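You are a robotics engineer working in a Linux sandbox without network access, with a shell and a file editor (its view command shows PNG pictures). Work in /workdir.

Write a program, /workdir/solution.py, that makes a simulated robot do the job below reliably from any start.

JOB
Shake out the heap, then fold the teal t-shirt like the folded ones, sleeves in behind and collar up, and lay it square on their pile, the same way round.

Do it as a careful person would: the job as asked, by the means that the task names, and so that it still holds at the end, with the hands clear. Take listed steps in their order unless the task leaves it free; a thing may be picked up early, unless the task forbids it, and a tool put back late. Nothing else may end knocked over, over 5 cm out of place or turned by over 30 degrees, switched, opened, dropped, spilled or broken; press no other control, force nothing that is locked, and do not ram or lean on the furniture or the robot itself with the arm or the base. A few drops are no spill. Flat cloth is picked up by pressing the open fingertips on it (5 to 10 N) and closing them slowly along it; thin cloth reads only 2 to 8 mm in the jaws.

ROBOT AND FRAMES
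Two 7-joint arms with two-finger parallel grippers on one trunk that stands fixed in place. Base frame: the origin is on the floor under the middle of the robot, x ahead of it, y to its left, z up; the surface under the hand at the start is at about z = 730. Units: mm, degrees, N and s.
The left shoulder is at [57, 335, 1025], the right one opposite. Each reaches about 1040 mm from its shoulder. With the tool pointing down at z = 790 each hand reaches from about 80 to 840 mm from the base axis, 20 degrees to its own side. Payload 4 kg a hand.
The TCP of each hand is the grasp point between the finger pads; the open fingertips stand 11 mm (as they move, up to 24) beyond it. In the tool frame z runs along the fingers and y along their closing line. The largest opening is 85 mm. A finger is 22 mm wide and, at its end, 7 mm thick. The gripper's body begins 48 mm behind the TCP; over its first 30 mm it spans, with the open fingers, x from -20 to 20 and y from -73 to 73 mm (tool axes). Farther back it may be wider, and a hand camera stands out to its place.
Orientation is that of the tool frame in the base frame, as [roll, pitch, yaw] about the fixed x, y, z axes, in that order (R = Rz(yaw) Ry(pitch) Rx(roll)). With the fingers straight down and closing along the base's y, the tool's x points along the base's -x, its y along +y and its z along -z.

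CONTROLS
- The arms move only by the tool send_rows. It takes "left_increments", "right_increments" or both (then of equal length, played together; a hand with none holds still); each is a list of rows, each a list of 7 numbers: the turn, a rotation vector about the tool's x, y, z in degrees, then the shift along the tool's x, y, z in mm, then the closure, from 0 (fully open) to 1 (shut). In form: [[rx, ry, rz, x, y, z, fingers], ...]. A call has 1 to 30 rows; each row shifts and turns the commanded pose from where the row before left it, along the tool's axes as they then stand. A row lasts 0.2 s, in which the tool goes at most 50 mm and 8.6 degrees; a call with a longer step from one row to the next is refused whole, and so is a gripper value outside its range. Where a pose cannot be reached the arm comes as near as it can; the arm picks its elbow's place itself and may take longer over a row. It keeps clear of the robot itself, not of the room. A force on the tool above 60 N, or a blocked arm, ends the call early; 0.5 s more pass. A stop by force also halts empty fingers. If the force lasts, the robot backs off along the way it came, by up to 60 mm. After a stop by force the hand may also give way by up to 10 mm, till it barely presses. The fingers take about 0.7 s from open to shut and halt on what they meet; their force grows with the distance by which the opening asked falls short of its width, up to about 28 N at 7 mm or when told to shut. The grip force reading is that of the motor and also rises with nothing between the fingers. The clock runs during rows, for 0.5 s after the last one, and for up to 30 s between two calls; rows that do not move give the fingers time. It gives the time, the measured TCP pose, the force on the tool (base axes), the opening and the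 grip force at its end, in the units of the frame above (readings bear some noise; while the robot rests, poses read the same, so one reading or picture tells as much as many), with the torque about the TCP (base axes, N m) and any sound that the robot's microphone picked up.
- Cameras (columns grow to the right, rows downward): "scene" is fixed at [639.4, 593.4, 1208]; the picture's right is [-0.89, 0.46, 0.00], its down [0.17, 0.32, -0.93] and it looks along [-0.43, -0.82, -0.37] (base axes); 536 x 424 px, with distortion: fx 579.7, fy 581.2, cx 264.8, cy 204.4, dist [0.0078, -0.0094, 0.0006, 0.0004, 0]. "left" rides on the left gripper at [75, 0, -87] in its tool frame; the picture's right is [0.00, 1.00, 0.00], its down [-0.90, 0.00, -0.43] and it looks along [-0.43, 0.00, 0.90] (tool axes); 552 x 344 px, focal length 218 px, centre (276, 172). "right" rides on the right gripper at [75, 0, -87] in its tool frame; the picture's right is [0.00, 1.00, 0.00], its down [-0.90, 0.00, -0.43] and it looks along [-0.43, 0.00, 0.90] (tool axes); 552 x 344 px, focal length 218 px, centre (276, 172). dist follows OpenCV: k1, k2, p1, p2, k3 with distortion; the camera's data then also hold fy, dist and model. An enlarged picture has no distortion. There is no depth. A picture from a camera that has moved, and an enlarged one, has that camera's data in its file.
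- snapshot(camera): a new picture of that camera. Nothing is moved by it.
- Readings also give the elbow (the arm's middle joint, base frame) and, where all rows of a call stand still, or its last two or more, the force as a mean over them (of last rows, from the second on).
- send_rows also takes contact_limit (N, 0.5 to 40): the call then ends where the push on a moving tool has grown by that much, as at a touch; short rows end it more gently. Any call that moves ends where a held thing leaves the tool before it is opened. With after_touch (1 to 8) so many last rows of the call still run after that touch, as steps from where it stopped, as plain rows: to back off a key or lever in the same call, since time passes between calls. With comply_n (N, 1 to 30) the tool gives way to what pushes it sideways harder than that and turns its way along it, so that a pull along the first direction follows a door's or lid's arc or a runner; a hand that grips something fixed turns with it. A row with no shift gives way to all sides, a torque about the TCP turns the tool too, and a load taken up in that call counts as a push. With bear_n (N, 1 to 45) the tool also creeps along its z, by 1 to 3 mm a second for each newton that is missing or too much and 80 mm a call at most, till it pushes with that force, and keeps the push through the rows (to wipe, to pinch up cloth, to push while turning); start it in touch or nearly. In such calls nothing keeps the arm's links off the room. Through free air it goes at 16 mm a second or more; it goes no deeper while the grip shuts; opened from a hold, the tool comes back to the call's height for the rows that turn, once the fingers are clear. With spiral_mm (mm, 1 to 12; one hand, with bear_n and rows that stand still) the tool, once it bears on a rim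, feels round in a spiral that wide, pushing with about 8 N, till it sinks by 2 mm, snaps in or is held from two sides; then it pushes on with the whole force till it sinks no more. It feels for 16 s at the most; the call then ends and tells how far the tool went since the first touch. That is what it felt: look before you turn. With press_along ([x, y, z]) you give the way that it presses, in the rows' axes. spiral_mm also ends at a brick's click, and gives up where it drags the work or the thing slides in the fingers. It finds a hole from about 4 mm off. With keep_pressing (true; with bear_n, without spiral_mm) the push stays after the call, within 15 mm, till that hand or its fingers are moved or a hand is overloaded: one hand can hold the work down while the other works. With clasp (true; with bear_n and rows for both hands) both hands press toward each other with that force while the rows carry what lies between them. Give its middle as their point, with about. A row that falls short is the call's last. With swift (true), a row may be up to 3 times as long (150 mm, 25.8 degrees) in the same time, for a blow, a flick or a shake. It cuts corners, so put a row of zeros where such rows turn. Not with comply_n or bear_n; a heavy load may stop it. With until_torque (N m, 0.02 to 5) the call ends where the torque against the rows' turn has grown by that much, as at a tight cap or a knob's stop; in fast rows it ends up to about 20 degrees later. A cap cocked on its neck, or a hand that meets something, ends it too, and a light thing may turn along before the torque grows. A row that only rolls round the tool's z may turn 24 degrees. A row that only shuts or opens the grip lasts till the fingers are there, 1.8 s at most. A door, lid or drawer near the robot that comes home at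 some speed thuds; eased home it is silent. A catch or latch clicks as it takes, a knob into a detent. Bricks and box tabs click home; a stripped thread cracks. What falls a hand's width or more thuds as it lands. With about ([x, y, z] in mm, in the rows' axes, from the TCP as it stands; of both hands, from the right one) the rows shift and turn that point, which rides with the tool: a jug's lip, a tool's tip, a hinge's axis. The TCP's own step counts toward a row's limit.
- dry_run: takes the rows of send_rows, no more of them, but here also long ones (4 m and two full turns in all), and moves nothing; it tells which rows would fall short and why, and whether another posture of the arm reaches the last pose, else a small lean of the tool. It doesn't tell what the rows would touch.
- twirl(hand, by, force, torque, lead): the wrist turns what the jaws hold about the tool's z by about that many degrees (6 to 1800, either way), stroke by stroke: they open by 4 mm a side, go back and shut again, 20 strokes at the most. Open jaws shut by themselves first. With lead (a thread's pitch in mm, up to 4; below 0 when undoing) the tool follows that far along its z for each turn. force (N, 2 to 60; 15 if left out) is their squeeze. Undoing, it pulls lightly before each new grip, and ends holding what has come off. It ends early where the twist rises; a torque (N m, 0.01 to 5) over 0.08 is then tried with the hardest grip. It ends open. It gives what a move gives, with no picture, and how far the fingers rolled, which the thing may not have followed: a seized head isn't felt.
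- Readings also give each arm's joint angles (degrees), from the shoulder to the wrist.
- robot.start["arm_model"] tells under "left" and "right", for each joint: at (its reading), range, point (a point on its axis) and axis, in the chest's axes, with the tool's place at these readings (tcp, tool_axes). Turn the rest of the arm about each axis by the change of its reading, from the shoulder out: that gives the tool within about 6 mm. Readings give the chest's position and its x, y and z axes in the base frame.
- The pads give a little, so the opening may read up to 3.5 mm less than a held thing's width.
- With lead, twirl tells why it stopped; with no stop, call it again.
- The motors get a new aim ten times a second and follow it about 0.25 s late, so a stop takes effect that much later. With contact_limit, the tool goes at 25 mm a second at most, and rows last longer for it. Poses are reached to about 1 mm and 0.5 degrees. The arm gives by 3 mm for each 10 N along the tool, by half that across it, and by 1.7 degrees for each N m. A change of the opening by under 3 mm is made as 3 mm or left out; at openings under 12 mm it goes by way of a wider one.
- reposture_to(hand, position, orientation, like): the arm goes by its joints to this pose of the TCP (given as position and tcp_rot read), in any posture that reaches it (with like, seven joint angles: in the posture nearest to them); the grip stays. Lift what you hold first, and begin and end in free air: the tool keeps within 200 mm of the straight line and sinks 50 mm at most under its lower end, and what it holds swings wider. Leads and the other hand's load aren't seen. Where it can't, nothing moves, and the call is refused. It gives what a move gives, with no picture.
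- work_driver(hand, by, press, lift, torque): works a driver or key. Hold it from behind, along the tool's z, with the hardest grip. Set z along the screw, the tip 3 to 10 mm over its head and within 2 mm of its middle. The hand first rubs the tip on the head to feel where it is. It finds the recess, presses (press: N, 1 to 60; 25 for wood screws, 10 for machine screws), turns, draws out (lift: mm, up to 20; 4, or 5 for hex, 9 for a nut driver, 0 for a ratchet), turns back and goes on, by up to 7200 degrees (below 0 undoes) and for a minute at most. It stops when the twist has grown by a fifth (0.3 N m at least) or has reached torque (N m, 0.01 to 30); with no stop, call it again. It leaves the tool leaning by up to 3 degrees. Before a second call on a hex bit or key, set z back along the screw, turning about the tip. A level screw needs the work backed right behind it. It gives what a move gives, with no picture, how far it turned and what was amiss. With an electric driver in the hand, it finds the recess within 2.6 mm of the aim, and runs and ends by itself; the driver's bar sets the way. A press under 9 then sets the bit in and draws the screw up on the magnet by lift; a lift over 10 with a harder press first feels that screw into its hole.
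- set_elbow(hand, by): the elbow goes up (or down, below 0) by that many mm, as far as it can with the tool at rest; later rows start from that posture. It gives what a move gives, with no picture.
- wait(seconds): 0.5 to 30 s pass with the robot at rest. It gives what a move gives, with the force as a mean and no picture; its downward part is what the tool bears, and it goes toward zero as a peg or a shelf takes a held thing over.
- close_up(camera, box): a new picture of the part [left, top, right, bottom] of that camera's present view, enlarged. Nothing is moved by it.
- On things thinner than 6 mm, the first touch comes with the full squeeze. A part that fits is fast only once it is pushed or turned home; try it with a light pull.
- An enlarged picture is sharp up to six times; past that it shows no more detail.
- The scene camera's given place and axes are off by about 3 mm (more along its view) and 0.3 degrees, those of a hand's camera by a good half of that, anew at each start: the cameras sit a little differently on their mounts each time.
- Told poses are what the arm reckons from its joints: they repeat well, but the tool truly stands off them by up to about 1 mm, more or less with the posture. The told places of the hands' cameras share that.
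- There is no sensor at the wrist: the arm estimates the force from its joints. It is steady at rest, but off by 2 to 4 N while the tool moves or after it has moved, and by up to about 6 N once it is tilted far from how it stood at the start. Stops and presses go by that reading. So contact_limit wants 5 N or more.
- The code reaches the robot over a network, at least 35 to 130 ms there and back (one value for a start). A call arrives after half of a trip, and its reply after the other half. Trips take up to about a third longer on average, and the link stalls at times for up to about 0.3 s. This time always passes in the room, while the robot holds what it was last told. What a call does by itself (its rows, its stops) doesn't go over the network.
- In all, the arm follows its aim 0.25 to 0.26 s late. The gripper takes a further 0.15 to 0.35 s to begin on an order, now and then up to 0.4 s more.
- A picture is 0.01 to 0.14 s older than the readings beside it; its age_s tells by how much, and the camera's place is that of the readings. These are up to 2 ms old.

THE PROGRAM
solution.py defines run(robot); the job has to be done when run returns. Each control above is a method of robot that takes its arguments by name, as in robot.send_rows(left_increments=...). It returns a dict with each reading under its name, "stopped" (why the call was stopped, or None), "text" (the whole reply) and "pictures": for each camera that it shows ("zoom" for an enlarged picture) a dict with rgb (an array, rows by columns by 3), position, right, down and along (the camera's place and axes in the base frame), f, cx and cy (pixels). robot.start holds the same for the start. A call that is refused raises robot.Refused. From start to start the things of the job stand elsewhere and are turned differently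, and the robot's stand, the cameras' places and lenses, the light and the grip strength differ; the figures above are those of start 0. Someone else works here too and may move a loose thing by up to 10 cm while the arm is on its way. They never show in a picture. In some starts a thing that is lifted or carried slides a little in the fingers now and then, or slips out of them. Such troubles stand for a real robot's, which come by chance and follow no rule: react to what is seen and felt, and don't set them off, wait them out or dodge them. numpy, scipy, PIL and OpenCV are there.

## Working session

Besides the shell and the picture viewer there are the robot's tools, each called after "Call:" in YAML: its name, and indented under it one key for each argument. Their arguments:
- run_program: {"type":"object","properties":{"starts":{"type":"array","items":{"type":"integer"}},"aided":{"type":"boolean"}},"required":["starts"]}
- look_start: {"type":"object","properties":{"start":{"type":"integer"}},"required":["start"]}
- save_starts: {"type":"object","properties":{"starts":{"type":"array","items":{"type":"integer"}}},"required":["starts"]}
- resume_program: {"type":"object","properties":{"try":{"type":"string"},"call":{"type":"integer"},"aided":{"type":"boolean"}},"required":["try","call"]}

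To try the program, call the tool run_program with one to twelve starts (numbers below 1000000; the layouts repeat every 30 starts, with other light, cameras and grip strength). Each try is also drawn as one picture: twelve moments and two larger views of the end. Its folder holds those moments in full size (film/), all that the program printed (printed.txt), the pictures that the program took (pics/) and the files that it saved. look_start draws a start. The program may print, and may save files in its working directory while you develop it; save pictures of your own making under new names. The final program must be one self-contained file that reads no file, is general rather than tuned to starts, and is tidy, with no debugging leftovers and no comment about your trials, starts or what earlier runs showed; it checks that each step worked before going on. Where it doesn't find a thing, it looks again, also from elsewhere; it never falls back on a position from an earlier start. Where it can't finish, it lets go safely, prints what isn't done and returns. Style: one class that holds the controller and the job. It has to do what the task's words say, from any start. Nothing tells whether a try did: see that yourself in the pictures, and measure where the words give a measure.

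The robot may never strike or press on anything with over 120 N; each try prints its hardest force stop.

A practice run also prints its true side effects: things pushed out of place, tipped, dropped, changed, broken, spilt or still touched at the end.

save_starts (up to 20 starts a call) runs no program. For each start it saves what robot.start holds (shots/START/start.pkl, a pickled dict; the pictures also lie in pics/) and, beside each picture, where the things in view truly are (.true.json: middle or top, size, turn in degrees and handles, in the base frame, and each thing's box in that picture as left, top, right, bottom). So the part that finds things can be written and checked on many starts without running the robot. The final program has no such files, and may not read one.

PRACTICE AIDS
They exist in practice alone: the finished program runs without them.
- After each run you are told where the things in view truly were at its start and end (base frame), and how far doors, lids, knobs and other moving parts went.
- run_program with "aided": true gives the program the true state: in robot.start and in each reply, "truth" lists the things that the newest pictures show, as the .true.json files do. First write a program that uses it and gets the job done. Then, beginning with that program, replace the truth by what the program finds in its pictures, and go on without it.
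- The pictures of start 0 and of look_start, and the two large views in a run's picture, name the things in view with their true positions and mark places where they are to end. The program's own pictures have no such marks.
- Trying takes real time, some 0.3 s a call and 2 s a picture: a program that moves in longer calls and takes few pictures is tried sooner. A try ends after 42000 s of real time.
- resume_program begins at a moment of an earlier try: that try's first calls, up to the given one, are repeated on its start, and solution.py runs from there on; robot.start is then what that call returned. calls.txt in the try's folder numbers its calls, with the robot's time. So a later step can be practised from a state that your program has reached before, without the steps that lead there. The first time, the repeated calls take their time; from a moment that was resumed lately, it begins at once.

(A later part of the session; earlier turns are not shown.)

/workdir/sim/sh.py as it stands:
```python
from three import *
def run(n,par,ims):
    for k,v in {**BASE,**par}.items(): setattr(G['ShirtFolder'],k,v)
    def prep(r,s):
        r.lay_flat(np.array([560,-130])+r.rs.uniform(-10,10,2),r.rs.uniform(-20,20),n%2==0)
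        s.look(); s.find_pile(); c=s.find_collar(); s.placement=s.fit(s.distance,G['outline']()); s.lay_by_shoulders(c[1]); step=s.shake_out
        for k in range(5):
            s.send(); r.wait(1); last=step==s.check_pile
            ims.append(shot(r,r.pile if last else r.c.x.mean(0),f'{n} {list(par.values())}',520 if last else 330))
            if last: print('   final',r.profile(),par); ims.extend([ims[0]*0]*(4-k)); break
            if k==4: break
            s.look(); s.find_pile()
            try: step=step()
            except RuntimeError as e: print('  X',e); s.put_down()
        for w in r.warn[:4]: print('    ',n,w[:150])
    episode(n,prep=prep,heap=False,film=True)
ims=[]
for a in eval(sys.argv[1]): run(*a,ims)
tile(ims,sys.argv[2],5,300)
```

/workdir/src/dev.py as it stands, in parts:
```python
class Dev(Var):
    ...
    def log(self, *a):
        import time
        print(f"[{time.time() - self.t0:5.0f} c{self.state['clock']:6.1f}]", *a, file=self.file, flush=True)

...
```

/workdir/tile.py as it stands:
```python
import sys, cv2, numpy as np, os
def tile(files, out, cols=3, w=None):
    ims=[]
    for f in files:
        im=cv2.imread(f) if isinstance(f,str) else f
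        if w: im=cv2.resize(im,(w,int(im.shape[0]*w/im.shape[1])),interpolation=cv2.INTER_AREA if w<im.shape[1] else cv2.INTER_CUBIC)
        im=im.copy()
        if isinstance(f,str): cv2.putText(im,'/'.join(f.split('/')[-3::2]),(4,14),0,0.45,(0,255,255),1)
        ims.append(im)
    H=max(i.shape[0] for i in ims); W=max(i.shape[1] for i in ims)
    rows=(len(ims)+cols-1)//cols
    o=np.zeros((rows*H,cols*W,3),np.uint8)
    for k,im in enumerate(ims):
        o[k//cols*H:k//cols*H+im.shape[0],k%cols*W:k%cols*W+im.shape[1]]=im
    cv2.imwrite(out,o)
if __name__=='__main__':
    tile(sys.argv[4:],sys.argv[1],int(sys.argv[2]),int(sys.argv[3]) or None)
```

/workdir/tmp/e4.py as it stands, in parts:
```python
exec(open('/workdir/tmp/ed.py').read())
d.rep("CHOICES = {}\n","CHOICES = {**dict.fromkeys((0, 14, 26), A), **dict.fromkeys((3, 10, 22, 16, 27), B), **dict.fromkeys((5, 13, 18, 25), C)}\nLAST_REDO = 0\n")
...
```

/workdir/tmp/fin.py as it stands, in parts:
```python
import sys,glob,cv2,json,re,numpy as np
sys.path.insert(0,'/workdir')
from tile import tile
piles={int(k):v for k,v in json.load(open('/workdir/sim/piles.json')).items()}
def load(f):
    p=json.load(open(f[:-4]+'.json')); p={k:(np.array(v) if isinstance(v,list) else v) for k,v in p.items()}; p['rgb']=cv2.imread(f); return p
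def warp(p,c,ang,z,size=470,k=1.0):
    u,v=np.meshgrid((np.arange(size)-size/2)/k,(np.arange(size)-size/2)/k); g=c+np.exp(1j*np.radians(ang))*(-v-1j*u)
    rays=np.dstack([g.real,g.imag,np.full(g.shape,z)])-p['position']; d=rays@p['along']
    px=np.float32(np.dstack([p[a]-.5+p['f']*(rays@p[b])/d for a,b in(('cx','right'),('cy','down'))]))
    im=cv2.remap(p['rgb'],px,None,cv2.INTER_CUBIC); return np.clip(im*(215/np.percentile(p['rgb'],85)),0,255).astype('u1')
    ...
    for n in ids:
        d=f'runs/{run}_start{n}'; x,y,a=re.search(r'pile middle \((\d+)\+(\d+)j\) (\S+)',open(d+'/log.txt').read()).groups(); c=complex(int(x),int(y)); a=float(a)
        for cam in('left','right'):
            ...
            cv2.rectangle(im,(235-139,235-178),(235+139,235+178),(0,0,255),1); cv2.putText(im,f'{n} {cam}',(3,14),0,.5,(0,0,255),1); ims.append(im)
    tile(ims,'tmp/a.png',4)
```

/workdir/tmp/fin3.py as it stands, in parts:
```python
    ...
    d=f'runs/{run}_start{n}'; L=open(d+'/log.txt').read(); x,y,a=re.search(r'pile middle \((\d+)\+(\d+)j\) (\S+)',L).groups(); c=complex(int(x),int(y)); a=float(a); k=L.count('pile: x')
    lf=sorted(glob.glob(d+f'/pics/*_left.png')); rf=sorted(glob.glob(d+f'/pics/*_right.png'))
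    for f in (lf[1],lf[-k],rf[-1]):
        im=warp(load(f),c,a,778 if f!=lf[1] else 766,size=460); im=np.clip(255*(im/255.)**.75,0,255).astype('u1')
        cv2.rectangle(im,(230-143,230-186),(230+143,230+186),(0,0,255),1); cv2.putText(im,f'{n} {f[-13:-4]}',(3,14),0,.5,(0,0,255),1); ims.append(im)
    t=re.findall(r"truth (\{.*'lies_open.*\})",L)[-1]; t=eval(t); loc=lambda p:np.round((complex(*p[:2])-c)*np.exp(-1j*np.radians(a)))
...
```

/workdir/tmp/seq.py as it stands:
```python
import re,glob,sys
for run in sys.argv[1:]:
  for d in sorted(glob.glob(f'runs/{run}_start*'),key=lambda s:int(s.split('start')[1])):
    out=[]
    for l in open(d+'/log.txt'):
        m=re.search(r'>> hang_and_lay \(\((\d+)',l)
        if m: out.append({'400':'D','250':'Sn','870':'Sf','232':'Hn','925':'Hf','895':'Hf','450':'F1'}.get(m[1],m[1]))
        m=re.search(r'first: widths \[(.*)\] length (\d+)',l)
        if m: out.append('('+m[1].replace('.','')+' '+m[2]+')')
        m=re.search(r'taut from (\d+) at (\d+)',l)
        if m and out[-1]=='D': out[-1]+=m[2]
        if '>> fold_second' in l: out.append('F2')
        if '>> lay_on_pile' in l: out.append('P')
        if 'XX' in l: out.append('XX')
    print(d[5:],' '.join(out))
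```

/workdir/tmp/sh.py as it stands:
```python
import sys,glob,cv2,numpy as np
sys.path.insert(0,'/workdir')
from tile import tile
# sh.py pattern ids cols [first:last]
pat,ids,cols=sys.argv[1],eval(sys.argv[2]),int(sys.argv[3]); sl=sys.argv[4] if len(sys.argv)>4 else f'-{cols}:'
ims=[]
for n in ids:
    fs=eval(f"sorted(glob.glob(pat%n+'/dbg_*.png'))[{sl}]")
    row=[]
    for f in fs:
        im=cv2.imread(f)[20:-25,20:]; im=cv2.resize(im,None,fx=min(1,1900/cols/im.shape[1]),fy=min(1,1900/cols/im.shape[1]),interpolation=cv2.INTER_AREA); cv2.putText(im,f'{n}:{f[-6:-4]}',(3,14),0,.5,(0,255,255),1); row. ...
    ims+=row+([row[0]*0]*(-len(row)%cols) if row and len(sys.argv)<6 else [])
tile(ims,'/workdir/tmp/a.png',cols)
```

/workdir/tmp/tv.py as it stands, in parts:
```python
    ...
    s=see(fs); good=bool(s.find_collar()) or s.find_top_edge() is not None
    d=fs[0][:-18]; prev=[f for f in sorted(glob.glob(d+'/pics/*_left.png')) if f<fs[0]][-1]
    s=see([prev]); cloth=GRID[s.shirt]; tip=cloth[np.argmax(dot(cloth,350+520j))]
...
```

Call:
run_program:
  starts: [90,93,95,100,103,104,106,108,112,115,116,117]
  aided: true

```text
start 90: the program ran to its end; ended at 279 s after 119 calls; force stops 0; side effects: none; picture: runs/015_start90/film.png
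truly, at the start (base frame, mm): teal t-shirt middle [446.0, 8.0, 774.0], its own corners (two of the hem, then the upper outer ends) [[540.0, 15.0, 733.0], [436.0, -11.0, 732.0], [527.0, 133.0, 742.0], [515.0, -52.0, 731.0]], the middle of its top edge [337.0, 39.0, 734.0], 12% lying open; folded purple t-shirt middle [466.0, 400.0, 759.0], turned -86.0 degrees; folded grey t-shirt middle [482.0, 408.0, 739.0], turned -89.0 degrees
truly, at the end (base frame, mm): teal t-shirt middle [461.0, 402.0, 781.0], its own corners (two of the hem, then the upper outer ends) [[580.0, 445.0, 777.0], [590.0, 377.0, 788.0], [529.0, 381.0, 789.0], [531.0, 367.0, 791.0]], the middle of its top edge [634.0, 406.0, 771.0], 29% lying open
Not done: a part of the shirt sticks out.

start 93: the program ran to its end; ended at 290 s after 118 calls; force stops 0; side effects: none; picture: runs/015_start93/film.png
truly, at the start (base frame, mm): teal t-shirt middle [446.0, 32.0, 784.0], its own corners (two of the hem, then the upper outer ends) [[528.0, -7.0, 732.0], [503.0, 11.0, 732.0], [534.0, 80.0, 756.0], [523.0, 73.0, 731.0]], the middle of its top edge [416.0, 42.0, 817.0], 10% lying open; folded purple t-shirt middle [389.0, 443.0, 759.0], turned -89.0 degrees; folded grey t-shirt middle [406.0, 448.0, 739.0], turned -91.0 degrees
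truly, at the end (base frame, mm): teal t-shirt middle [385.0, 448.0, 780.0], its own corners (two of the hem, then the upper outer ends) [[525.0, 500.0, 778.0], [535.0, 411.0, 779.0], [467.0, 505.0, 780.0], [437.0, 390.0, 783.0]], the middle of its top edge [557.0, 449.0, 771.0], 28% lying open

start 95: the program ran to its end; ended at 440 s after 173 calls; force stops 0; side effects: none; picture: runs/015_start95/film.png
truly, at the start (base frame, mm): teal t-shirt middle [430.0, 53.0, 774.0], its own corners (two of the hem, then the upper outer ends) [[336.0, 45.0, 733.0], [440.0, 71.0, 732.0], [349.0, -73.0, 742.0], [361.0, 112.0, 731.0]], the middle of its top edge [539.0, 21.0, 734.0], 12% lying open; folded purple t-shirt middle [476.0, 394.0, 759.0], turned -108.0 degrees; folded grey t-shirt middle [490.0, 402.0, 739.0], turned -111.0 degrees
truly, at the end (base frame, mm): teal t-shirt middle [471.0, 380.0, 783.0], its own corners (two of the hem, then the upper outer ends) [[568.0, 352.0, 775.0], [566.0, 281.0, 785.0], [584.0, 402.0, 777.0], [527.0, 343.0, 786.0]], the middle of its top edge [651.0, 323.0, 771.0], 29% lying open
Not done: the shirt does not lie square on the pile.

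start 100: the program ran to its end; ended at 368 s after 128 calls; force stops 0; side effects: none; picture: runs/015_start100/film.png
truly, at the start (base frame, mm): teal t-shirt middle [446.0, 7.0, 774.0], its own corners (two of the hem, then the upper outer ends) [[540.0, 15.0, 733.0], [436.0, -11.0, 732.0], [527.0, 133.0, 742.0], [515.0, -52.0, 731.0]], the middle of its top edge [337.0, 39.0, 734.0], 12% lying open
truly, at the end (base frame, mm): teal t-shirt middle [471.0, 520.0, 782.0], its own corners (two of the hem, then the upper outer ends) [[561.0, 605.0, 784.0], [615.0, 528.0, 792.0], [541.0, 602.0, 784.0], [546.0, 505.0, 784.0]], the middle of its top edge [624.0, 573.0, 771.0], 28% lying open

start 103: the program ran to its end; ended at 514 s after 170 calls; force stops 0; side effects: none; picture: runs/015_start103/film.png
truly, at the start (base frame, mm): teal t-shirt middle [430.0, 29.0, 784.0], its own corners (two of the hem, then the upper outer ends) [[348.0, 68.0, 732.0], [373.0, 50.0, 732.0], [342.0, -20.0, 756.0], [353.0, -13.0, 731.0]], the middle of its top edge [460.0, 19.0, 817.0], 10% lying open; folded purple t-shirt middle [432.0, 460.0, 759.0], turned -83.0 degrees; folded grey t-shirt middle [447.0, 473.0, 739.0], turned -86.0 degrees
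truly, at the end (base frame, mm): teal t-shirt middle [428.0, -26.0, 737.0], its own corners (two of the hem, then the upper outer ends) [[566.0, -154.0, 732.0], [422.0, -402.0, 741.0], [633.0, -39.0, 736.0], [463.0, 299.0, 732.0]], the middle of its top edge [381.0, 233.0, 736.0], 53% lying open

start 104: the program ran to its end; ended at 553 s after 203 calls; force stops 0; side effects: none; picture: runs/015_start104/film.png
truly, at the start (base frame, mm): teal t-shirt middle [430.0, 53.0, 774.0], its own corners (two of the hem, then the upper outer ends) [[336.0, 45.0, 733.0], [440.0, 71.0, 732.0], [349.0, -72.0, 742.0], [361.0, 112.0, 731.0]], the middle of its top edge [539.0, 21.0, 734.0], 12% lying open; folded purple t-shirt middle [507.0, 475.0, 759.0], turned -70.0 degrees; folded grey t-shirt middle [517.0, 480.0, 739.0], turned -72.0 degrees
truly, at the end (base frame, mm): teal t-shirt middle [502.0, 477.0, 781.0], its own corners (two of the hem, then the upper outer ends) [[591.0, 590.0, 784.0], [659.0, 521.0, 773.0], [584.0, 552.0, 778.0], [565.0, 443.0, 783.0]], the middle of its top edge [668.0, 535.0, 771.0], 29% lying open

start 106: the program ran to its end; ended at 442 s after 153 calls; force stops 0; side effects: none; picture: runs/015_start106/film.png
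truly, at the start (base frame, mm): teal t-shirt middle [430.0, 53.0, 774.0], its own corners (two of the hem, then the upper outer ends) [[336.0, 45.0, 733.0], [440.0, 71.0, 732.0], [349.0, -72.0, 742.0], [361.0, 112.0, 731.0]], the middle of its top edge [539.0, 21.0, 734.0], 12% lying open; folded purple t-shirt middle [429.0, 422.0, 759.0], turned -82.0 degrees; folded grey t-shirt middle [443.0, 436.0, 739.0], turned -85.0 degrees
truly, at the end (base frame, mm): teal t-shirt middle [541.0, -99.0, 736.0], its own corners (two of the hem, then the upper outer ends) [[894.0, -321.0, 732.0], [886.0, 130.0, 742.0], [316.0, 113.0, 744.0], [339.0, -384.0, 752.0]], the middle of its top edge [339.0, -77.0, 733.0], 85% lying open

start 108: the program ran to its end; ended at 468 s after 167 calls; force stops 0; side effects: fair tee is still touched; picture: runs/015_start108/film.png
truly, at the start (base frame, mm): teal t-shirt middle [430.0, 53.0, 774.0], its own corners (two of the hem, then the upper outer ends) [[336.0, 45.0, 733.0], [440.0, 71.0, 732.0], [349.0, -72.0, 742.0], [361.0, 112.0, 731.0]], the middle of its top edge [539.0, 21.0, 734.0], 12% lying open; folded purple t-shirt middle [506.0, 417.0, 759.0], turned -70.0 degrees; folded grey t-shirt middle [517.0, 423.0, 739.0], turned -73.0 degrees
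truly, at the end (base frame, mm): teal t-shirt middle [475.0, -80.0, 735.0], its own corners (two of the hem, then the upper outer ends) [[817.0, -269.0, 731.0], [797.0, 163.0, 744.0], [385.0, 3.0, 754.0], [324.0, -346.0, 731.0]], the middle of its top edge [171.0, -73.0, 723.0], 83% lying open

start 112: the program ran to its end; ended at 289 s after 112 calls; force stops 0; side effects: none; picture: runs/015_start112/film.png
truly, at the start (base frame, mm): teal t-shirt middle [430.0, 29.0, 784.0], its own corners (two of the hem, then the upper outer ends) [[348.0, 68.0, 732.0], [373.0, 50.0, 732.0], [342.0, -20.0, 756.0], [353.0, -13.0, 731.0]], the middle of its top edge [460.0, 19.0, 817.0], 10% lying open; folded purple t-shirt middle [475.0, 404.0, 759.0], turned -102.0 degrees; folded grey t-shirt middle [490.0, 408.0, 739.0], turned -105.0 degrees
truly, at the end (base frame, mm): teal t-shirt middle [475.0, 414.0, 781.0], its own corners (two of the hem, then the upper outer ends) [[620.0, 421.0, 778.0], [631.0, 336.0, 774.0], [545.0, 443.0, 777.0], [534.0, 342.0, 783.0]], the middle of its top edge [642.0, 369.0, 773.0], 28% lying open

start 115: the program ran to its end; ended at 276 s after 115 calls; force stops 0; side effects: none; picture: runs/015_start115/film.png
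truly, at the start (base frame, mm): teal t-shirt middle [446.0, 7.0, 774.0], its own corners (two of the hem, then the upper outer ends) [[540.0, 15.0, 733.0], [436.0, -11.0, 732.0], [527.0, 133.0, 742.0], [515.0, -52.0, 731.0]], the middle of its top edge [337.0, 39.0, 734.0], 12% lying open; folded purple t-shirt middle [513.0, 521.0, 759.0], turned -98.0 degrees
truly, at the end (base frame, mm): teal t-shirt middle [510.0, 529.0, 781.0], its own corners (two of the hem, then the upper outer ends) [[667.0, 546.0, 778.0], [639.0, 433.0, 780.0], [596.0, 567.0, 778.0], [572.0, 469.0, 781.0]], the middle of its top edge [681.0, 518.0, 771.0], 28% lying open
Not done: a part of the shirt sticks out.

start 116: the program ran to its end; ended at 289 s after 113 calls; force stops 0; side effects: none; picture: runs/015_start116/film.png
truly, at the start (base frame, mm): teal t-shirt middle [430.0, 28.0, 784.0], its own corners (two of the hem, then the upper outer ends) [[348.0, 67.0, 732.0], [373.0, 50.0, 732.0], [342.0, -20.0, 756.0], [353.0, -13.0, 731.0]], the middle of its top edge [460.0, 19.0, 817.0], 10% lying open; folded purple t-shirt middle [474.0, 443.0, 759.0], turned -105.0 degrees; folded grey t-shirt middle [488.0, 450.0, 739.0], turned -108.0 degrees
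truly, at the end (base frame, mm): teal t-shirt middle [469.0, 450.0, 781.0], its own corners (two of the hem, then the upper outer ends) [[612.0, 450.0, 779.0], [611.0, 387.0, 778.0], [516.0, 431.0, 788.0], [511.0, 387.0, 782.0]], the middle of its top edge [636.0, 394.0, 771.0], 28% lying open

start 117: the program ran to its end; ended at 346 s after 141 calls; force stops 0; side effects: none; picture: runs/015_start117/film.png
truly, at the start (base frame, mm): teal t-shirt middle [430.0, 28.0, 784.0], its own corners (two of the hem, then the upper outer ends) [[348.0, 67.0, 732.0], [373.0, 50.0, 732.0], [342.0, -20.0, 756.0], [353.0, -13.0, 731.0]], the middle of its top edge [460.0, 19.0, 817.0], 10% lying open; folded purple t-shirt middle [491.0, 497.0, 759.0], turned -91.0 degrees; folded grey t-shirt middle [508.0, 499.0, 739.0], turned -94.0 degrees
truly, at the end (base frame, mm): teal t-shirt middle [486.0, 501.0, 781.0], its own corners (two of the hem, then the upper outer ends) [[603.0, 545.0, 782.0], [595.0, 445.0, 776.0], [576.0, 553.0, 788.0], [557.0, 461.0, 784.0]], the middle of its top edge [659.0, 488.0, 771.0], 28% lying open
Not done: the collar does not show in the middle on top.
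```

```bash
cd /workdir; python3 tmp/seq.py 015; python3 tmp/oc.py 015; for n in 90 104 116 93 100 112 117 95 115; do echo -n "$n "; grep -h "pile: x" runs/015_start$n/log.txt | cut -c1-220; done; cat > tmp/fin4.py <<'E'
import sys; sys.path.insert(0,'/workdir/tmp'); sys.path.insert(0,'/workdir')
from fin import *
run,ids=sys.argv[1],eval(sys.argv[2]); ims=[]
for n in ids:
    d=f'runs/{run}_start{n}'; x,y,a=piles[n%30][:3]; c=complex(x,y)
    for f in (sorted(glob.glob(d+f'/pics/*_left.png'))[-1],sorted(glob.glob(d+f'/pics/*_right.png'))[-1]):
        im=warp(load(f),c,a,782,size=430)[:,30:-30]; im=np.clip(255*(im/255.)**.75,0,255).astype('u1')
        cv2.rectangle(im,(185-143,215-186),(185+143,215+186),(0,0,255),1); cv2.putText(im,f'{n} {f[-13:-4]}',(3,14),0,.5,(0,0,255),1); ims.append(im)
tile(ims,'tmp/a.png',6)
E
head -c 300 sim/piles.json; python3 tmp/fin4.py 015 "[90,104,116,93,100,112,117,95,115]"
```

```text
015_start90 D759 Sn Hf (233 231 616) F1 F2 (242 121 587) P
015_start93 D687 Sf (239 236 0) Hn (237 231 607) F1 F2 (235 127 628) P
015_start95 D734 Hn Sf Hn Sf Hn (240 241 623) F1 F2 (245 124 611) P
015_start100 D732 Hn Sf Hn (236 230 598) F1 F2 (227 126 588) P
015_start103 D760 Sf Hn (231 230 618) F1 XX XX XX D684 Sf Hn Sf Hn D747
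015_start104 D753 Hn Sn Hf Sn D775 Hn Sf Hn (234 234 611) F1 F2 (222 124 624) P
015_start106 D728 Hn Sn Hf XX XX XX Hf Sn D730 Hn Sf
015_start108 D777 Sn Hf Sn Hf (234 232 605) F1 XX XX XX D756 Sn Hf (231 229 0) Sn
015_start112 D762 Sf Hn (227 225 611) F1 F2 (250 122 613) P
015_start115 D775 Sn Hf (233 235 612) F1 F2 (246 123 621) P
015_start116 D741 Sf Hn (232 235 626) F1 F2 (250 121 601) P
015_start117 D717 D754 Sn Hf (231 231 584) F1 F2 (239 125 607) P
015_start100 pile (472,523) 22.0 | before own (-659,53) (-613,-34) | after own (113,43) (134,-49) neck (160,-11) corners (-161,129) (-145,-130) (158,-153) (141,139) 814.0
015_start104 pile (503,476) 20.6 | before own (-669,40) (-627,-20) | after own (122,76) (162,-13) neck (175,-3) corners (-174,128) (-144,-130) (164,-145) (158,140) 807.0
015_start112 pile (472,404) -12.8 | before own (-640,10) (-642,-54) | after own (141,49) (170,-31) neck (174,4) corners (-149,-120) (154,-137) (155,151) (-164,128) 806.0
015_start115 pile (508,525) -7.8 | before own (-656,-1) (-625,-98) | after own (155,42) (142,-73) neck (172,17) corners (-157,-124) (147,-143) (146,160) (-157,125) 812.0
015_start116 pile (471,447) -15.7 | before own (-649,-13) (-639,-56) | after own (135,41) (151,-20) neck (173,-6) corners (-148,-134) (154,-154) (156,132) (-163,123) 805.0
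015_start117 pile (490,499) -1.6 | before own (-645,27) (-610,-60) | after own (112,49) (106,-51) neck (169,-6) corners (-165,127) (-154,-136) (152,-152) (142,155) 807.0
015_start90 pile (464,401) 3.6 | before own (-648,-27) (-623,-91) | after own (119,37) (124,-32) neck (170,-6) corners (-162,137) (-153,-134) (145,-157) (154,145) 809.0
015_start93 pile (387,444) 0.9 | before own (-664,28) (-637,-53) | after own (139,54) (147,-35) neck (170,2) corners (-163,136) (-149,-130) (158,-142) (156,141) 803.0
015_start95 pile (473,393) -18.4 | before own (-636,-15) (-611,-56) | after own (103,-9) (124,-77) neck (191,-10) corners (-152,-123) (162,-147) (163,145) (-163,135) 817.0
90 [ 7154 c 279.2] pile: x 6 9 R [117. 142. 139. 141. 144. 147. 151. 158.] 160 L [136. 139. 140. 144. 147. 146. 146. 149.] 150 a part of the shirt sticks out
104 [11984 c 552.6] pile: x 1 13 R [ 87. 133. 129. 134. 137. 139. 143. 143.] 145 L [141. 143. 145. 149. 152. 154. 154. 153.] 154 None
116 [ 6905 c 288.6] pile: x 4 7 R [123. 134. 135. 139. 144. 147. 150. 153.] 155 L [134. 134. 135. 139. 139. 141. 142. 143.] 144 None
93 [ 7729 c 289.5] pile: x 5 9 R [122. 127. 128. 130. 135. 139. 142. 144.] 147 L [138. 139. 141. 142. 143. 143. 144. 146.] 146 None
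100 [ 8833 c 368.1] pile: x 7 2 R [ 98. 138. 134. 138. 141. 144. 148. 151.] 152 L [131. 135. 136. 136. 137. 142. 147. 145.] 147 None
112 [ 7620 c 288.9] pile: x 10 9 R [ 95. 132. 129. 129. 129. 132. 134. 135.] 138 L [130. 135. 136. 143. 146. 149. 149. 151.] 152 None
117 [ 9333 c 346.1] pile: x -103 3 R [125. 126. 127. 128. 131. 136. 143. 150.] 151 L [267. 270. 271. 280. 143. 150. 155. 156.] 281 the collar does not show in the middle on top
95 [10892 c 440.1] pile: x 10 18 R [123. 129. 133. 136. 140. 147. 159. 160.] 163 L [139. 139. 139. 141. 142. 144. 146. 145.] 146 the shirt does not lie square on the pile
115 [ 7388 c 276.2] pile: x 3 3 R [122. 125. 125. 126. 130. 133. 137. 143.] 145 L [131. 136. 138. 143. 148. 152. 157. 159.] 160 a part of the shirt sticks out
{"0": [466.0, 400.0, 4.0], "1": [446.0, 415.0, 4.0], "2": [512.0, 457.0, -5.0], "3": [389.0, 443.0, 1.0], "4": [419.0, 481.0, -1.0], "5": [476.0, 394.0, -18.0], "6": [457.0, 441.0, 14.0], "7": [463.0, 459.0, -13.0], "8": [425.0, 383.0, 5.0], "10": [474.0, 523.0, 22.0], "11": [459.0, 427.0, 1.0], "12
```

View /workdir/tmp/a.png

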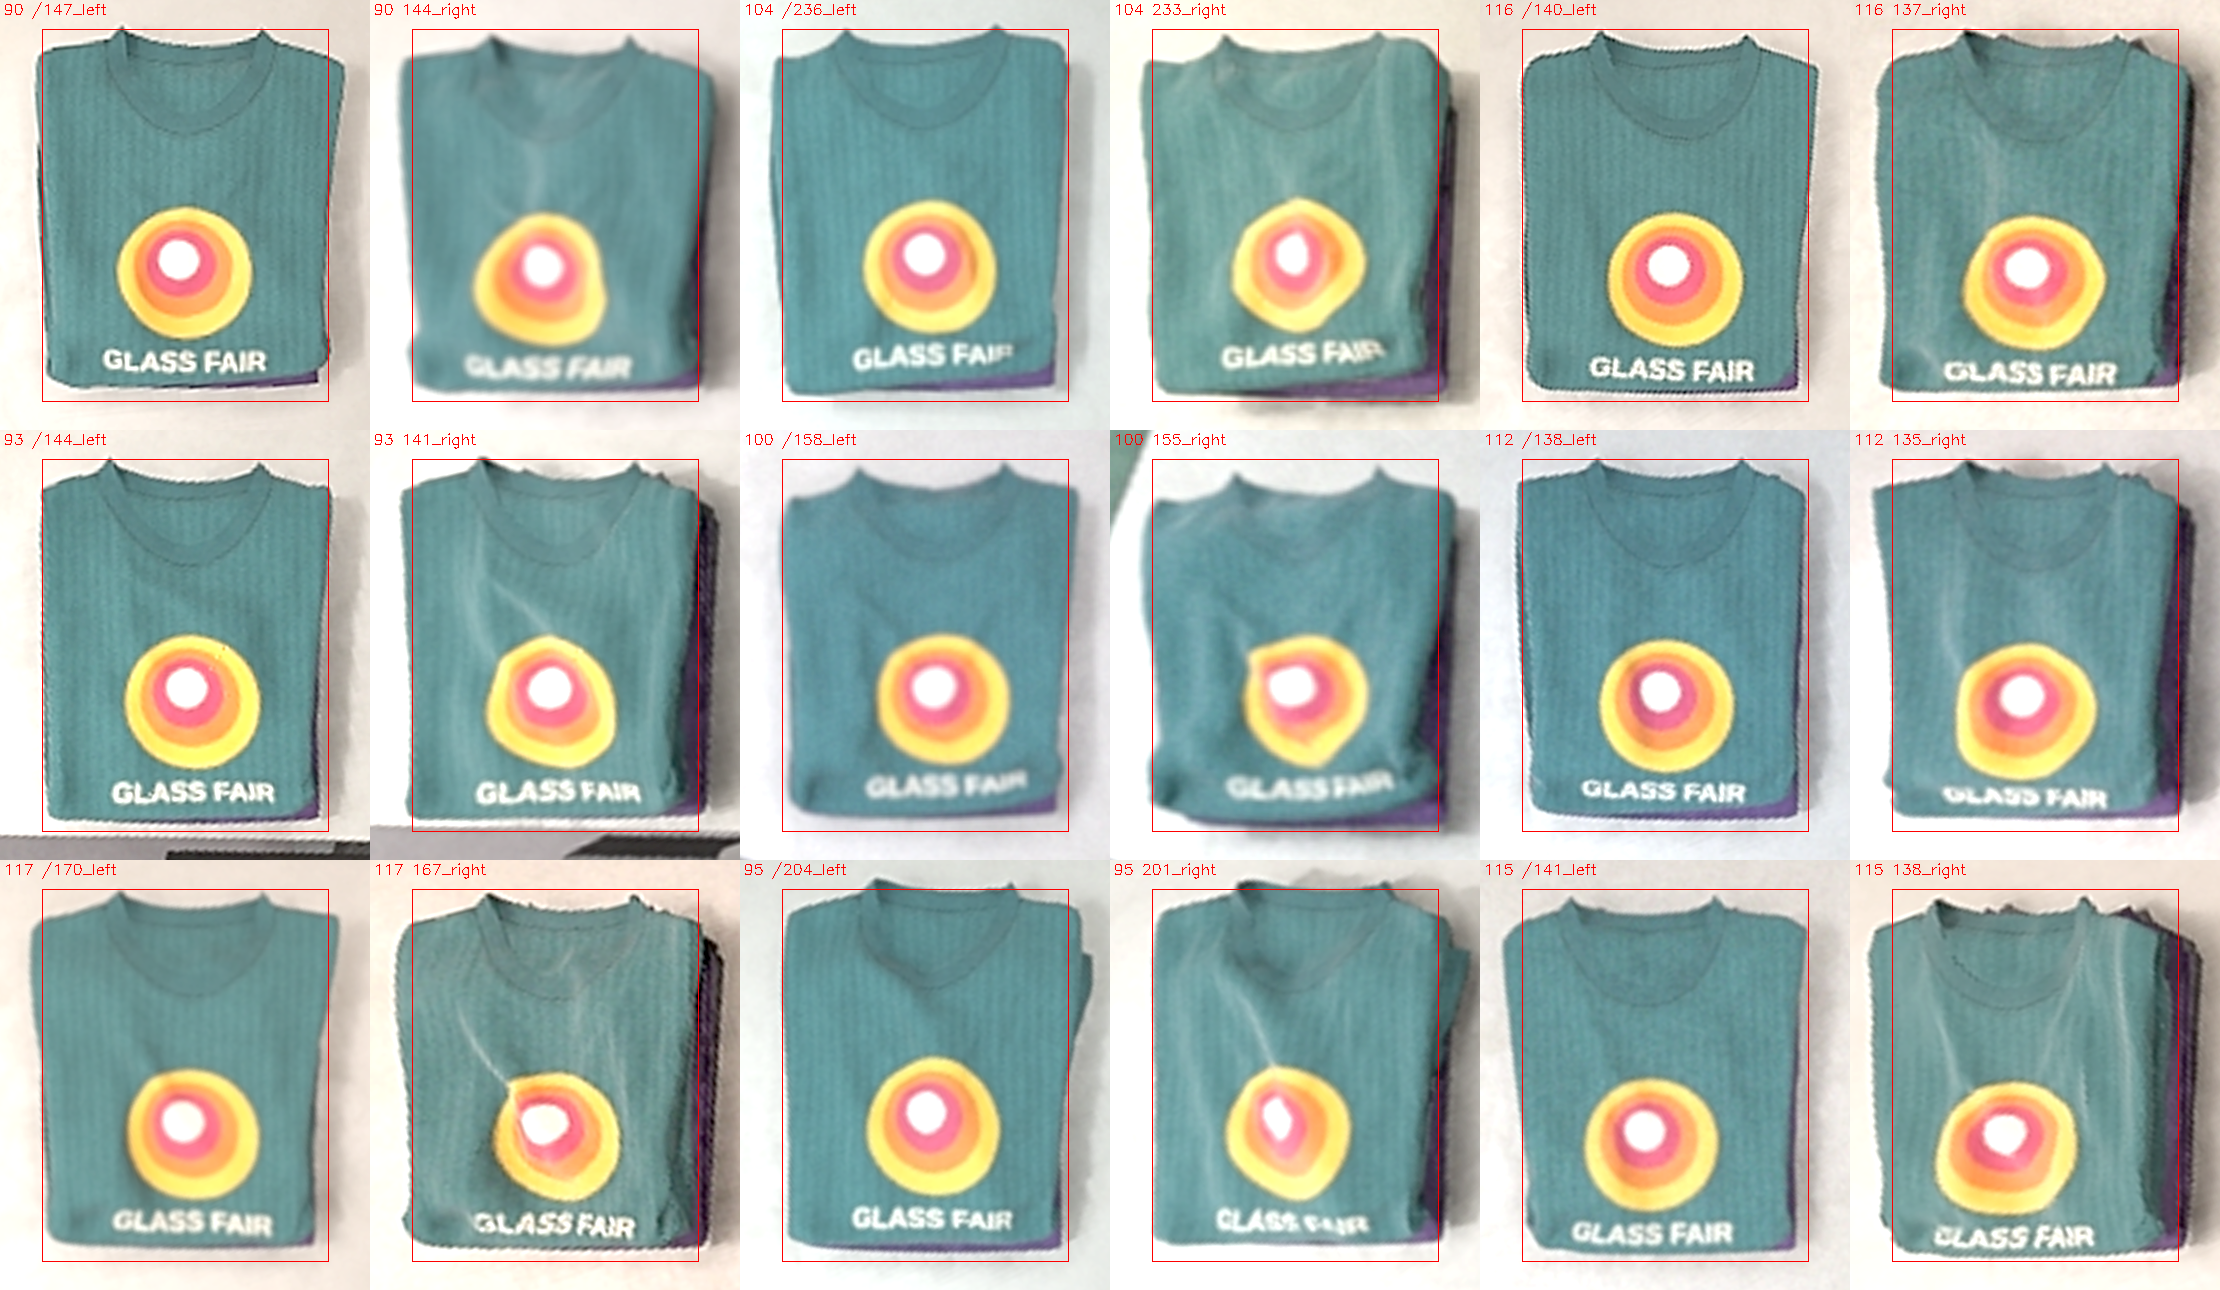

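```bash
cd /workdir; for n in 103 106 108; do echo == $n; grep -B2 "XX" runs/015_start$n/log.txt | grep -v -E "truth|^--|XX spread|XX fold|XX lay" | cut -c1-260 | head -14; done; python3 tmp/sh.py runs/015_start%d "[103,106,108]" 7 "3:17"
```

```text
== 103
[ 4971 c 188.0] sent 3 contact_limit | l 734,276,1217 e0,0,0 F2,1,2 w0.0 g22 q3,37,-7,27,5,89,84 el-0,10,2 | r 734,-400,1217 e0,0,0 F2,2,0 w3.2 g26 q0,38,24,27,-19,91,101 el6,25,-1
[ 4971 c 188.0]      !! stopped in row 3 (left hand): the held thing left the tool; the commanded pose is now the measured one
[ 4971 c 188.0] XX hang_and_lay RuntimeError('the left hand is empty')
== 106
[ 6402 c 211.2] sent 4 | l 352,-31,763 e0,-1,-0 F-2,-1,2 w40.5 g0 q54,43,5,103,-6,35,22 el-5,-9,1 | r 474,-334,763 e-0,0,-0 F2,0,1 w40.5 g0 q2,39,4,113,-6,28,118 el2,8,0
[ 6540 c 214.1] sent 9 bear_n | l 353,-31,756 e1,0,-6 F-2,0,6 w0.0 g35 q54,44,5,103,-6,33,22 el-4,-11,-1 | r 475,-334,759 e1,-1,-3 F2,0,9 w4.0 g44 q2,40,4,113,-6,27,118 el5,8,-1
[ 6540 c 214.1] XX pinch RuntimeError('the left hand is empty')
== 108
[ 6398 c 257.7] sent 3 contact_limit | l 734,269,1217 e0,0,0 F0,-1,-1 w0.0 g19 q11,38,24,28,-19,90,-68 el-1,-25,1 | r 734,-399,1218 e0,0,0 F0,2,-2 w4.0 g6 q-8,38,-8,27,6,89,94 el-3,-11,3
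[ 6398 c 257.7]      !! stopped in row 3 (left hand): the held thing left the tool; the commanded pose is now the measured one
[ 6398 c 257.7] XX hang_and_lay RuntimeError('the left hand is empty')
```

View /workdir/tmp/a.png

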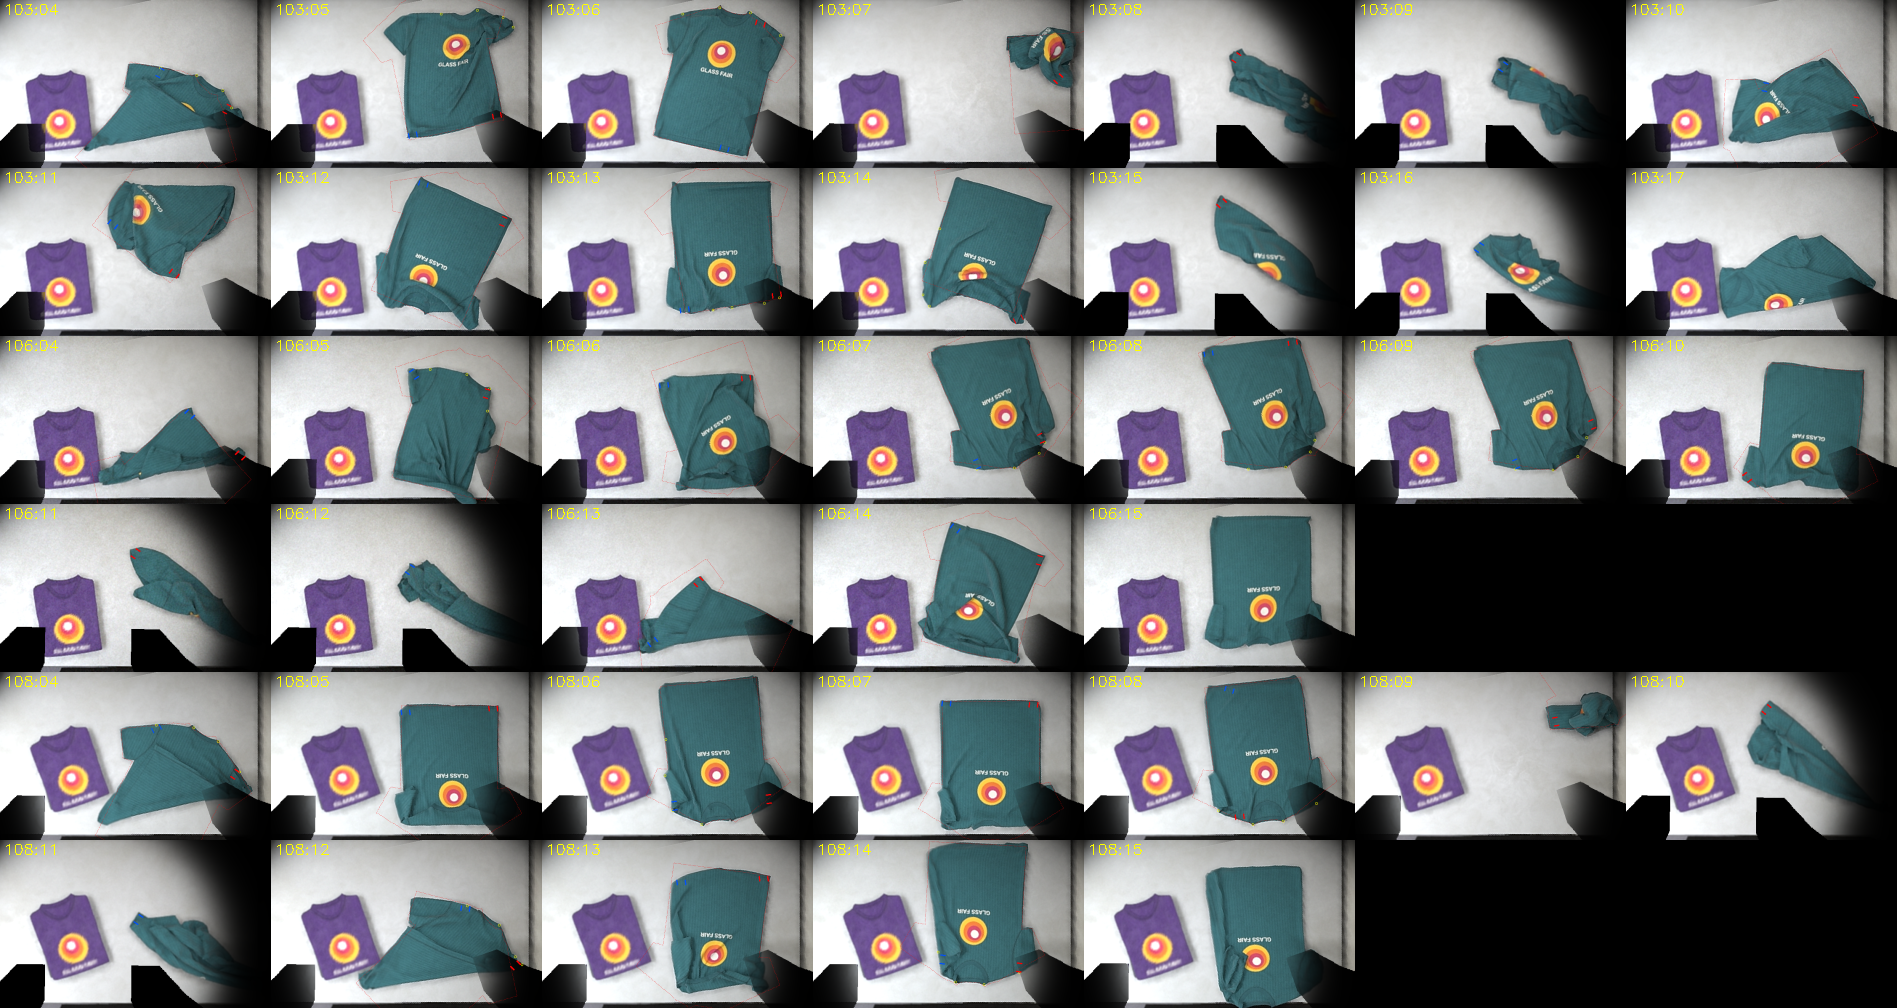

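```bash
cd /workdir; cat > tmp/gw2.py <<'E'
import sys,re,glob
for d in sorted(sum([glob.glob(f'runs/{r}_start*') for r in sys.argv[1:]],[])):
    step=None; out=[]
    for l in open(d+'/log.txt'):
        m=re.search(r'>> (fold_first_side|fold_second_side|lay_on_pile|spread_out|lay_by_\w+|put_down|check_pile|fold_\w+)',l)
        if m:
            step=m[1] if m[1].startswith('fold') else None
            if step: out.append('\n'+d[5:].replace('_start',':')+' '+step[5:8]+':')
        if step and 'sent' in l:
            w=re.findall(r'w([\d.]+) g(\d+)',l); F=re.findall(r'F(\S+)',l)
            if float(w[0][0])<20: out.append(('b' if 'bear' in l else 'c' if 'contact' in l else '')+'%s/%s'%w[0]+(' R%s/%s F%s'%(*w[1],'|'.join(x.split(',')[1] for x in F)) if 'contact' in l else ''))
        if step and 'taut from' in l: a,b=map(int,re.findall(r'from (\d+) at (\d+)',l)[0]); out.append(f'[{a}+{b-a}]')
        if step and 'stopped in row' in l: out.append('stop'+re.search(r'row (\d+) \((.)',l).expand(r'\1\2'))
    s=' '.join(out); s='\n'.join(x for x in s.split('\n') if '/' in x)
    if s: print(s)
E
python3 tmp/gw2.py 013 014 015; grep -B8 "XX hang_and_lay" runs/015_start103/log.txt | cut -c1-240 | head -9
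```

```text
013:0 fir: b3.5/28 b3.5/28 3.5/28 c3.5/28 R3.5/8 F-3|3 [591+44] 3.3/28 
013:0 sec: b3.5/6 b3.5/18 b3.5/28 3.5/28 c3.5/28 R4.0/7 F-6|5 [623+40] 3.5/28
013:10 fir: b4.0/25 4.0/25 c4.0/26 R3.6/25 F-6|6 stop3l [612+20] 3.1/24 
013:10 sec: b4.4/25 b4.4/24 4.4/25 c4.4/25 R3.6/25 F-6|7 [632+40] 4.4/25
013:22 fir: b3.2/3 b4.3/6 b4.3/7 4.0/6 c4.0/5 R3.2/21 F-5|2 [628+44] 4.0/5 
013:22 sec: b2.9/7 b4.3/21 4.3/21 c4.0/21 R3.2/21 F-4|1 [610+40] 4.0/21
013:25 fir: b3.2/36 b3.2/36 3.2/36 c3.2/36 R4.0/10 F-4|4 stop3r [624+20] 2.8/36 
013:25 sec: b4.4/12 4.0/11 c4.0/11 R4.0/11 F-3|4 stop3l [643+22] 4.0/12
013:26 fir: b3.5/6 b5.1/4 b5.1/4 2.7/29 c2.7/30 R3.5/11 F-4|5 [611+44] 2.7/30 
013:26 sec: b4.1/7 b4.1/7 4.1/7 c4.1/6 R3.2/29 F-3|5 stop3r [620+31] 4.1/7
013:27 fir: b4.3/8 3.5/6 c3.9/6 R3.1/37 F-5|5 stop3r [627+24] 3.5/6 
013:27 sec: b3.5/14 b3.1/33 b4.7/10 4.3/10 c4.3/9 R3.9/11 F-3|5 stop3r [613+19] 4.3/9
013:29 fir: b2.7/7 b3.3/6 b4.8/16 3.6/43 c3.6/42 R3.6/12 F-4|6 [609+44] 3.6/43 
013:29 sec: b3.9/10 3.6/9 c3.6/10 R3.3/43 F-4|6 [631+40] 3.6/10
013:3 fir: b4.3/12 b4.1/25 3.5/25 c3.5/25 R4.1/8 F-6|5 [635+44] 3.5/25 
013:3 sec: b4.9/3 b4.9/3 3.2/25 c3.2/25 R3.5/25 F-4|3 stop3r [642+28] 3.2/25
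013:5 fir: b4.8/26 b4.8/26 4.4/26 c4.4/26 R3.6/10 F-4|4 stop3l [627+23] 4.0/26 
013:5 sec: b4.4/26 4.4/26 c4.4/26 R4.4/26 F-6|5 [638+40] 4.4/26
014:61 fir: b1.9/43 b4.2/42 3.4/42 c3.4/43 R4.2/43 F-3|6 [605+44] 3.4/43 
014:61 sec: b1.9/43 b3.4/43 3.4/42 c3.4/43 R3.4/13 F-3|4 stop3l [617+21] 3.4/42
014:67 fir: b3.3/12 b3.3/11 b3.7/12 3.7/11 c3.7/10 R3.7/12 F-3|6 [621+44] 3.3/9 
014:67 sec: b4.1/41 4.1/41 c4.1/41 R4.1/12 F-5|3 stop3l [632+31] 4.1/41
014:68 fir: b5.2/5 b5.2/5 4.8/3 c4.8/4 R3.2/27 F-2|4 stop3r [622+21] 2.8/27 
014:68 sec: b4.8/5 b4.8/5 4.0/3 c0.0/22 R3.6/28 F0|2 stop3l
014:71 fir: b3.1/35 b4.3/7 b4.3/8 4.0/6 c4.0/7 R3.7/13 F-5|6 [616+44] 3.7/5 
014:71 sec: b4.3/9 4.0/7 c4.0/7 R4.0/11 F-6|5 [637+40] 4.0/8
014:80 fir: b0.0/30 
014:80 fir: b3.2/10 b4.3/7 b4.3/6 2.9/37 c2.9/37 R4.1/13 F-5|3 stop3l [602+25] 2.3/37 
014:80 sec: b3.5/9 b4.9/7 4.3/5 c4.1/5 R3.5/37 F-3|4 stop3l [632+24] 4.3/6
015:100 fir: b5.9/13 b5.9/14 4.7/28 c4.7/28 R3.1/27 F-5|4 stop3l [613+25] 4.3/28 
015:100 sec: b6.2/12 b6.2/12 6.2/11 c6.2/12 R3.5/28 F-5|7 stop3l [601+29] 6.6/12
015:103 fir: b4.9/4 4.3/2 c0.0/22 R3.2/26 F1|2 stop3l
015:104 fir: b5.2/6 4.4/5 c4.4/4 R3.6/24 F-5|4 [626+44] 4.0/4 
015:104 sec: b3.6/24 3.6/24 c3.6/24 R3.6/24 F-5|4 stop2l [638+29] 3.6/24
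015:108 fir: b4.4/4 b4.4/4 4.0/3 c0.0/19 R4.0/6 F-1|2 stop3l 
015:112 fir: b3.6/8 b4.4/11 3.9/9 c3.9/9 R3.1/15 F-4|2 [617+44] 3.9/8 
015:112 sec: b3.9/45 3.6/45 c3.6/44 R3.9/12 F-6|5 stop3l [626+31] 3.6/44
015:115 fir: b3.9/40 b3.9/40 3.7/40 c3.7/40 R3.7/13 F-3|4 stop3l [629+22] 3.2/40 
015:115 sec: b4.4/11 b4.4/12 4.4/11 c4.4/10 R2.8/40 F-3|5 stop3r [635+30] 4.4/10
015:116 fir: b5.5/6 b5.5/5 2.9/26 c3.1/26 R3.1/26 F-5|6 [641+44] 2.9/26 
015:116 sec: b4.8/6 b4.8/6 4.3/5 c4.3/5 R3.6/26 F-5|4 [615+40] 4.3/5
015:117 fir: b4.3/39 4.3/40 c4.3/39 R3.9/10 F-5|5 stop3l [602+23] 3.9/40 
015:117 sec: b2.3/14 b3.1/8 b3.9/8 3.5/6 c3.5/5 R3.5/14 F-4|3 [601+40] 3.5/7
015:90 fir: b3.1/4 b4.4/25 b4.4/25 3.6/25 c3.6/24 R3.1/11 F-5|4 stop3l [625+27] 3.6/25 
015:90 sec: b4.4/5 b4.4/4 4.0/4 c4.0/4 R3.1/25 F-3|5 [600+40] 4.0/3
015:93 fir: b3.0/26 b3.0/10 b5.3/20 b5.3/19 4.9/19 c4.9/19 R3.4/9 F-5|6 [600+44] 4.6/18 
015:93 sec: b4.2/27 b4.2/26 4.2/27 c4.2/27 R3.0/27 F-4|7 stop3r [641+25] 4.2/26
015:95 fir: b3.3/5 b2.9/7 b3.3/4 b5.3/4 b5.3/3 2.9/27 c2.9/27 R3.5/27 F-3|7 [608+44] 2.9/27 
015:95 sec: b2.4/6 b5.3/4 b5.3/4 2.4/27 c2.4/27 R3.5/27 F-3|4 [615+40] 2.4/27
[ 4652 c 174.5] went right | l 410,330,1339 e0,0,-0 F-1,-0,2 w85.1 g0 q6,-6,5,62,1,99,1 el-1,4,-1 | r 841,-286,909 e0,1,0 F1,1,3 w85.1 g0 q9,64,20,28,-14,72,163 el-3,24,6
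[ 4662 c 178.3] went left | l 254,-116,910 e-0,0,-0 F-0,-0,-0 w85.1 g0 q68,31,3,90,-1,58,-49 el-1,-1,2 | r 841,-287,909 e-0,-0,0 F2,1,3 w85.1 g0 q9,64,20,29,-14,72,163 el-3,23,6
[ 4679 c 179.9] sent 4 | l 254,-116,763 e-0,0,-0 F-1,2,-1 w40.0 g0 q67,45,2,98,-2,37,-48 el2,-3,2 | r 842,-286,762 e-1,0,-1 F0,-1,2 w40.3 g0 q9,75,18,28,-13,65,162 el0,21,3
[ 4760 c 182.3] sent 9 bear_n | l 255,-118,756 e-0,-2,-7 F-0,2,7 w4.9 g4 q67,46,2,98,-3,36,-48 el5,-5,-2 | r 846,-286,757 e5,0,-4 F1,0,7 w3.2 g27 q8,76,17,27,-13,64,162 el2,20,-4
[ 4760 c 182.3] >> hang_and_lay ((450-400j), 90, 470, 631, 675, 30)
[ 4919 c 186.5] sent 9 | l 733,255,1215 e-1,1,-2 F1,-0,-1 w4.3 g2 q4,37,-7,29,5,88,82 el-4,13,7 | r 735,-377,1211 e0,0,-6 F2,2,1 w3.2 g27 q3,37,25,30,-19,89,100 el-1,28,3
[ 4971 c 188.0] sent 3 contact_limit | l 734,276,1217 e0,0,0 F2,1,2 w0.0 g22 q3,37,-7,27,5,89,84 el-0,10,2 | r 734,-400,1217 e0,0,0 F2,2,0 w3.2 g26 q0,38,24,27,-19,91,101 el6,25,-1
[ 4971 c 188.0]      !! stopped in row 3 (left hand): the held thing left the tool; the commanded pose is now the measured one
[ 4971 c 188.0] XX hang_and_lay RuntimeError('the left hand is empty')
```

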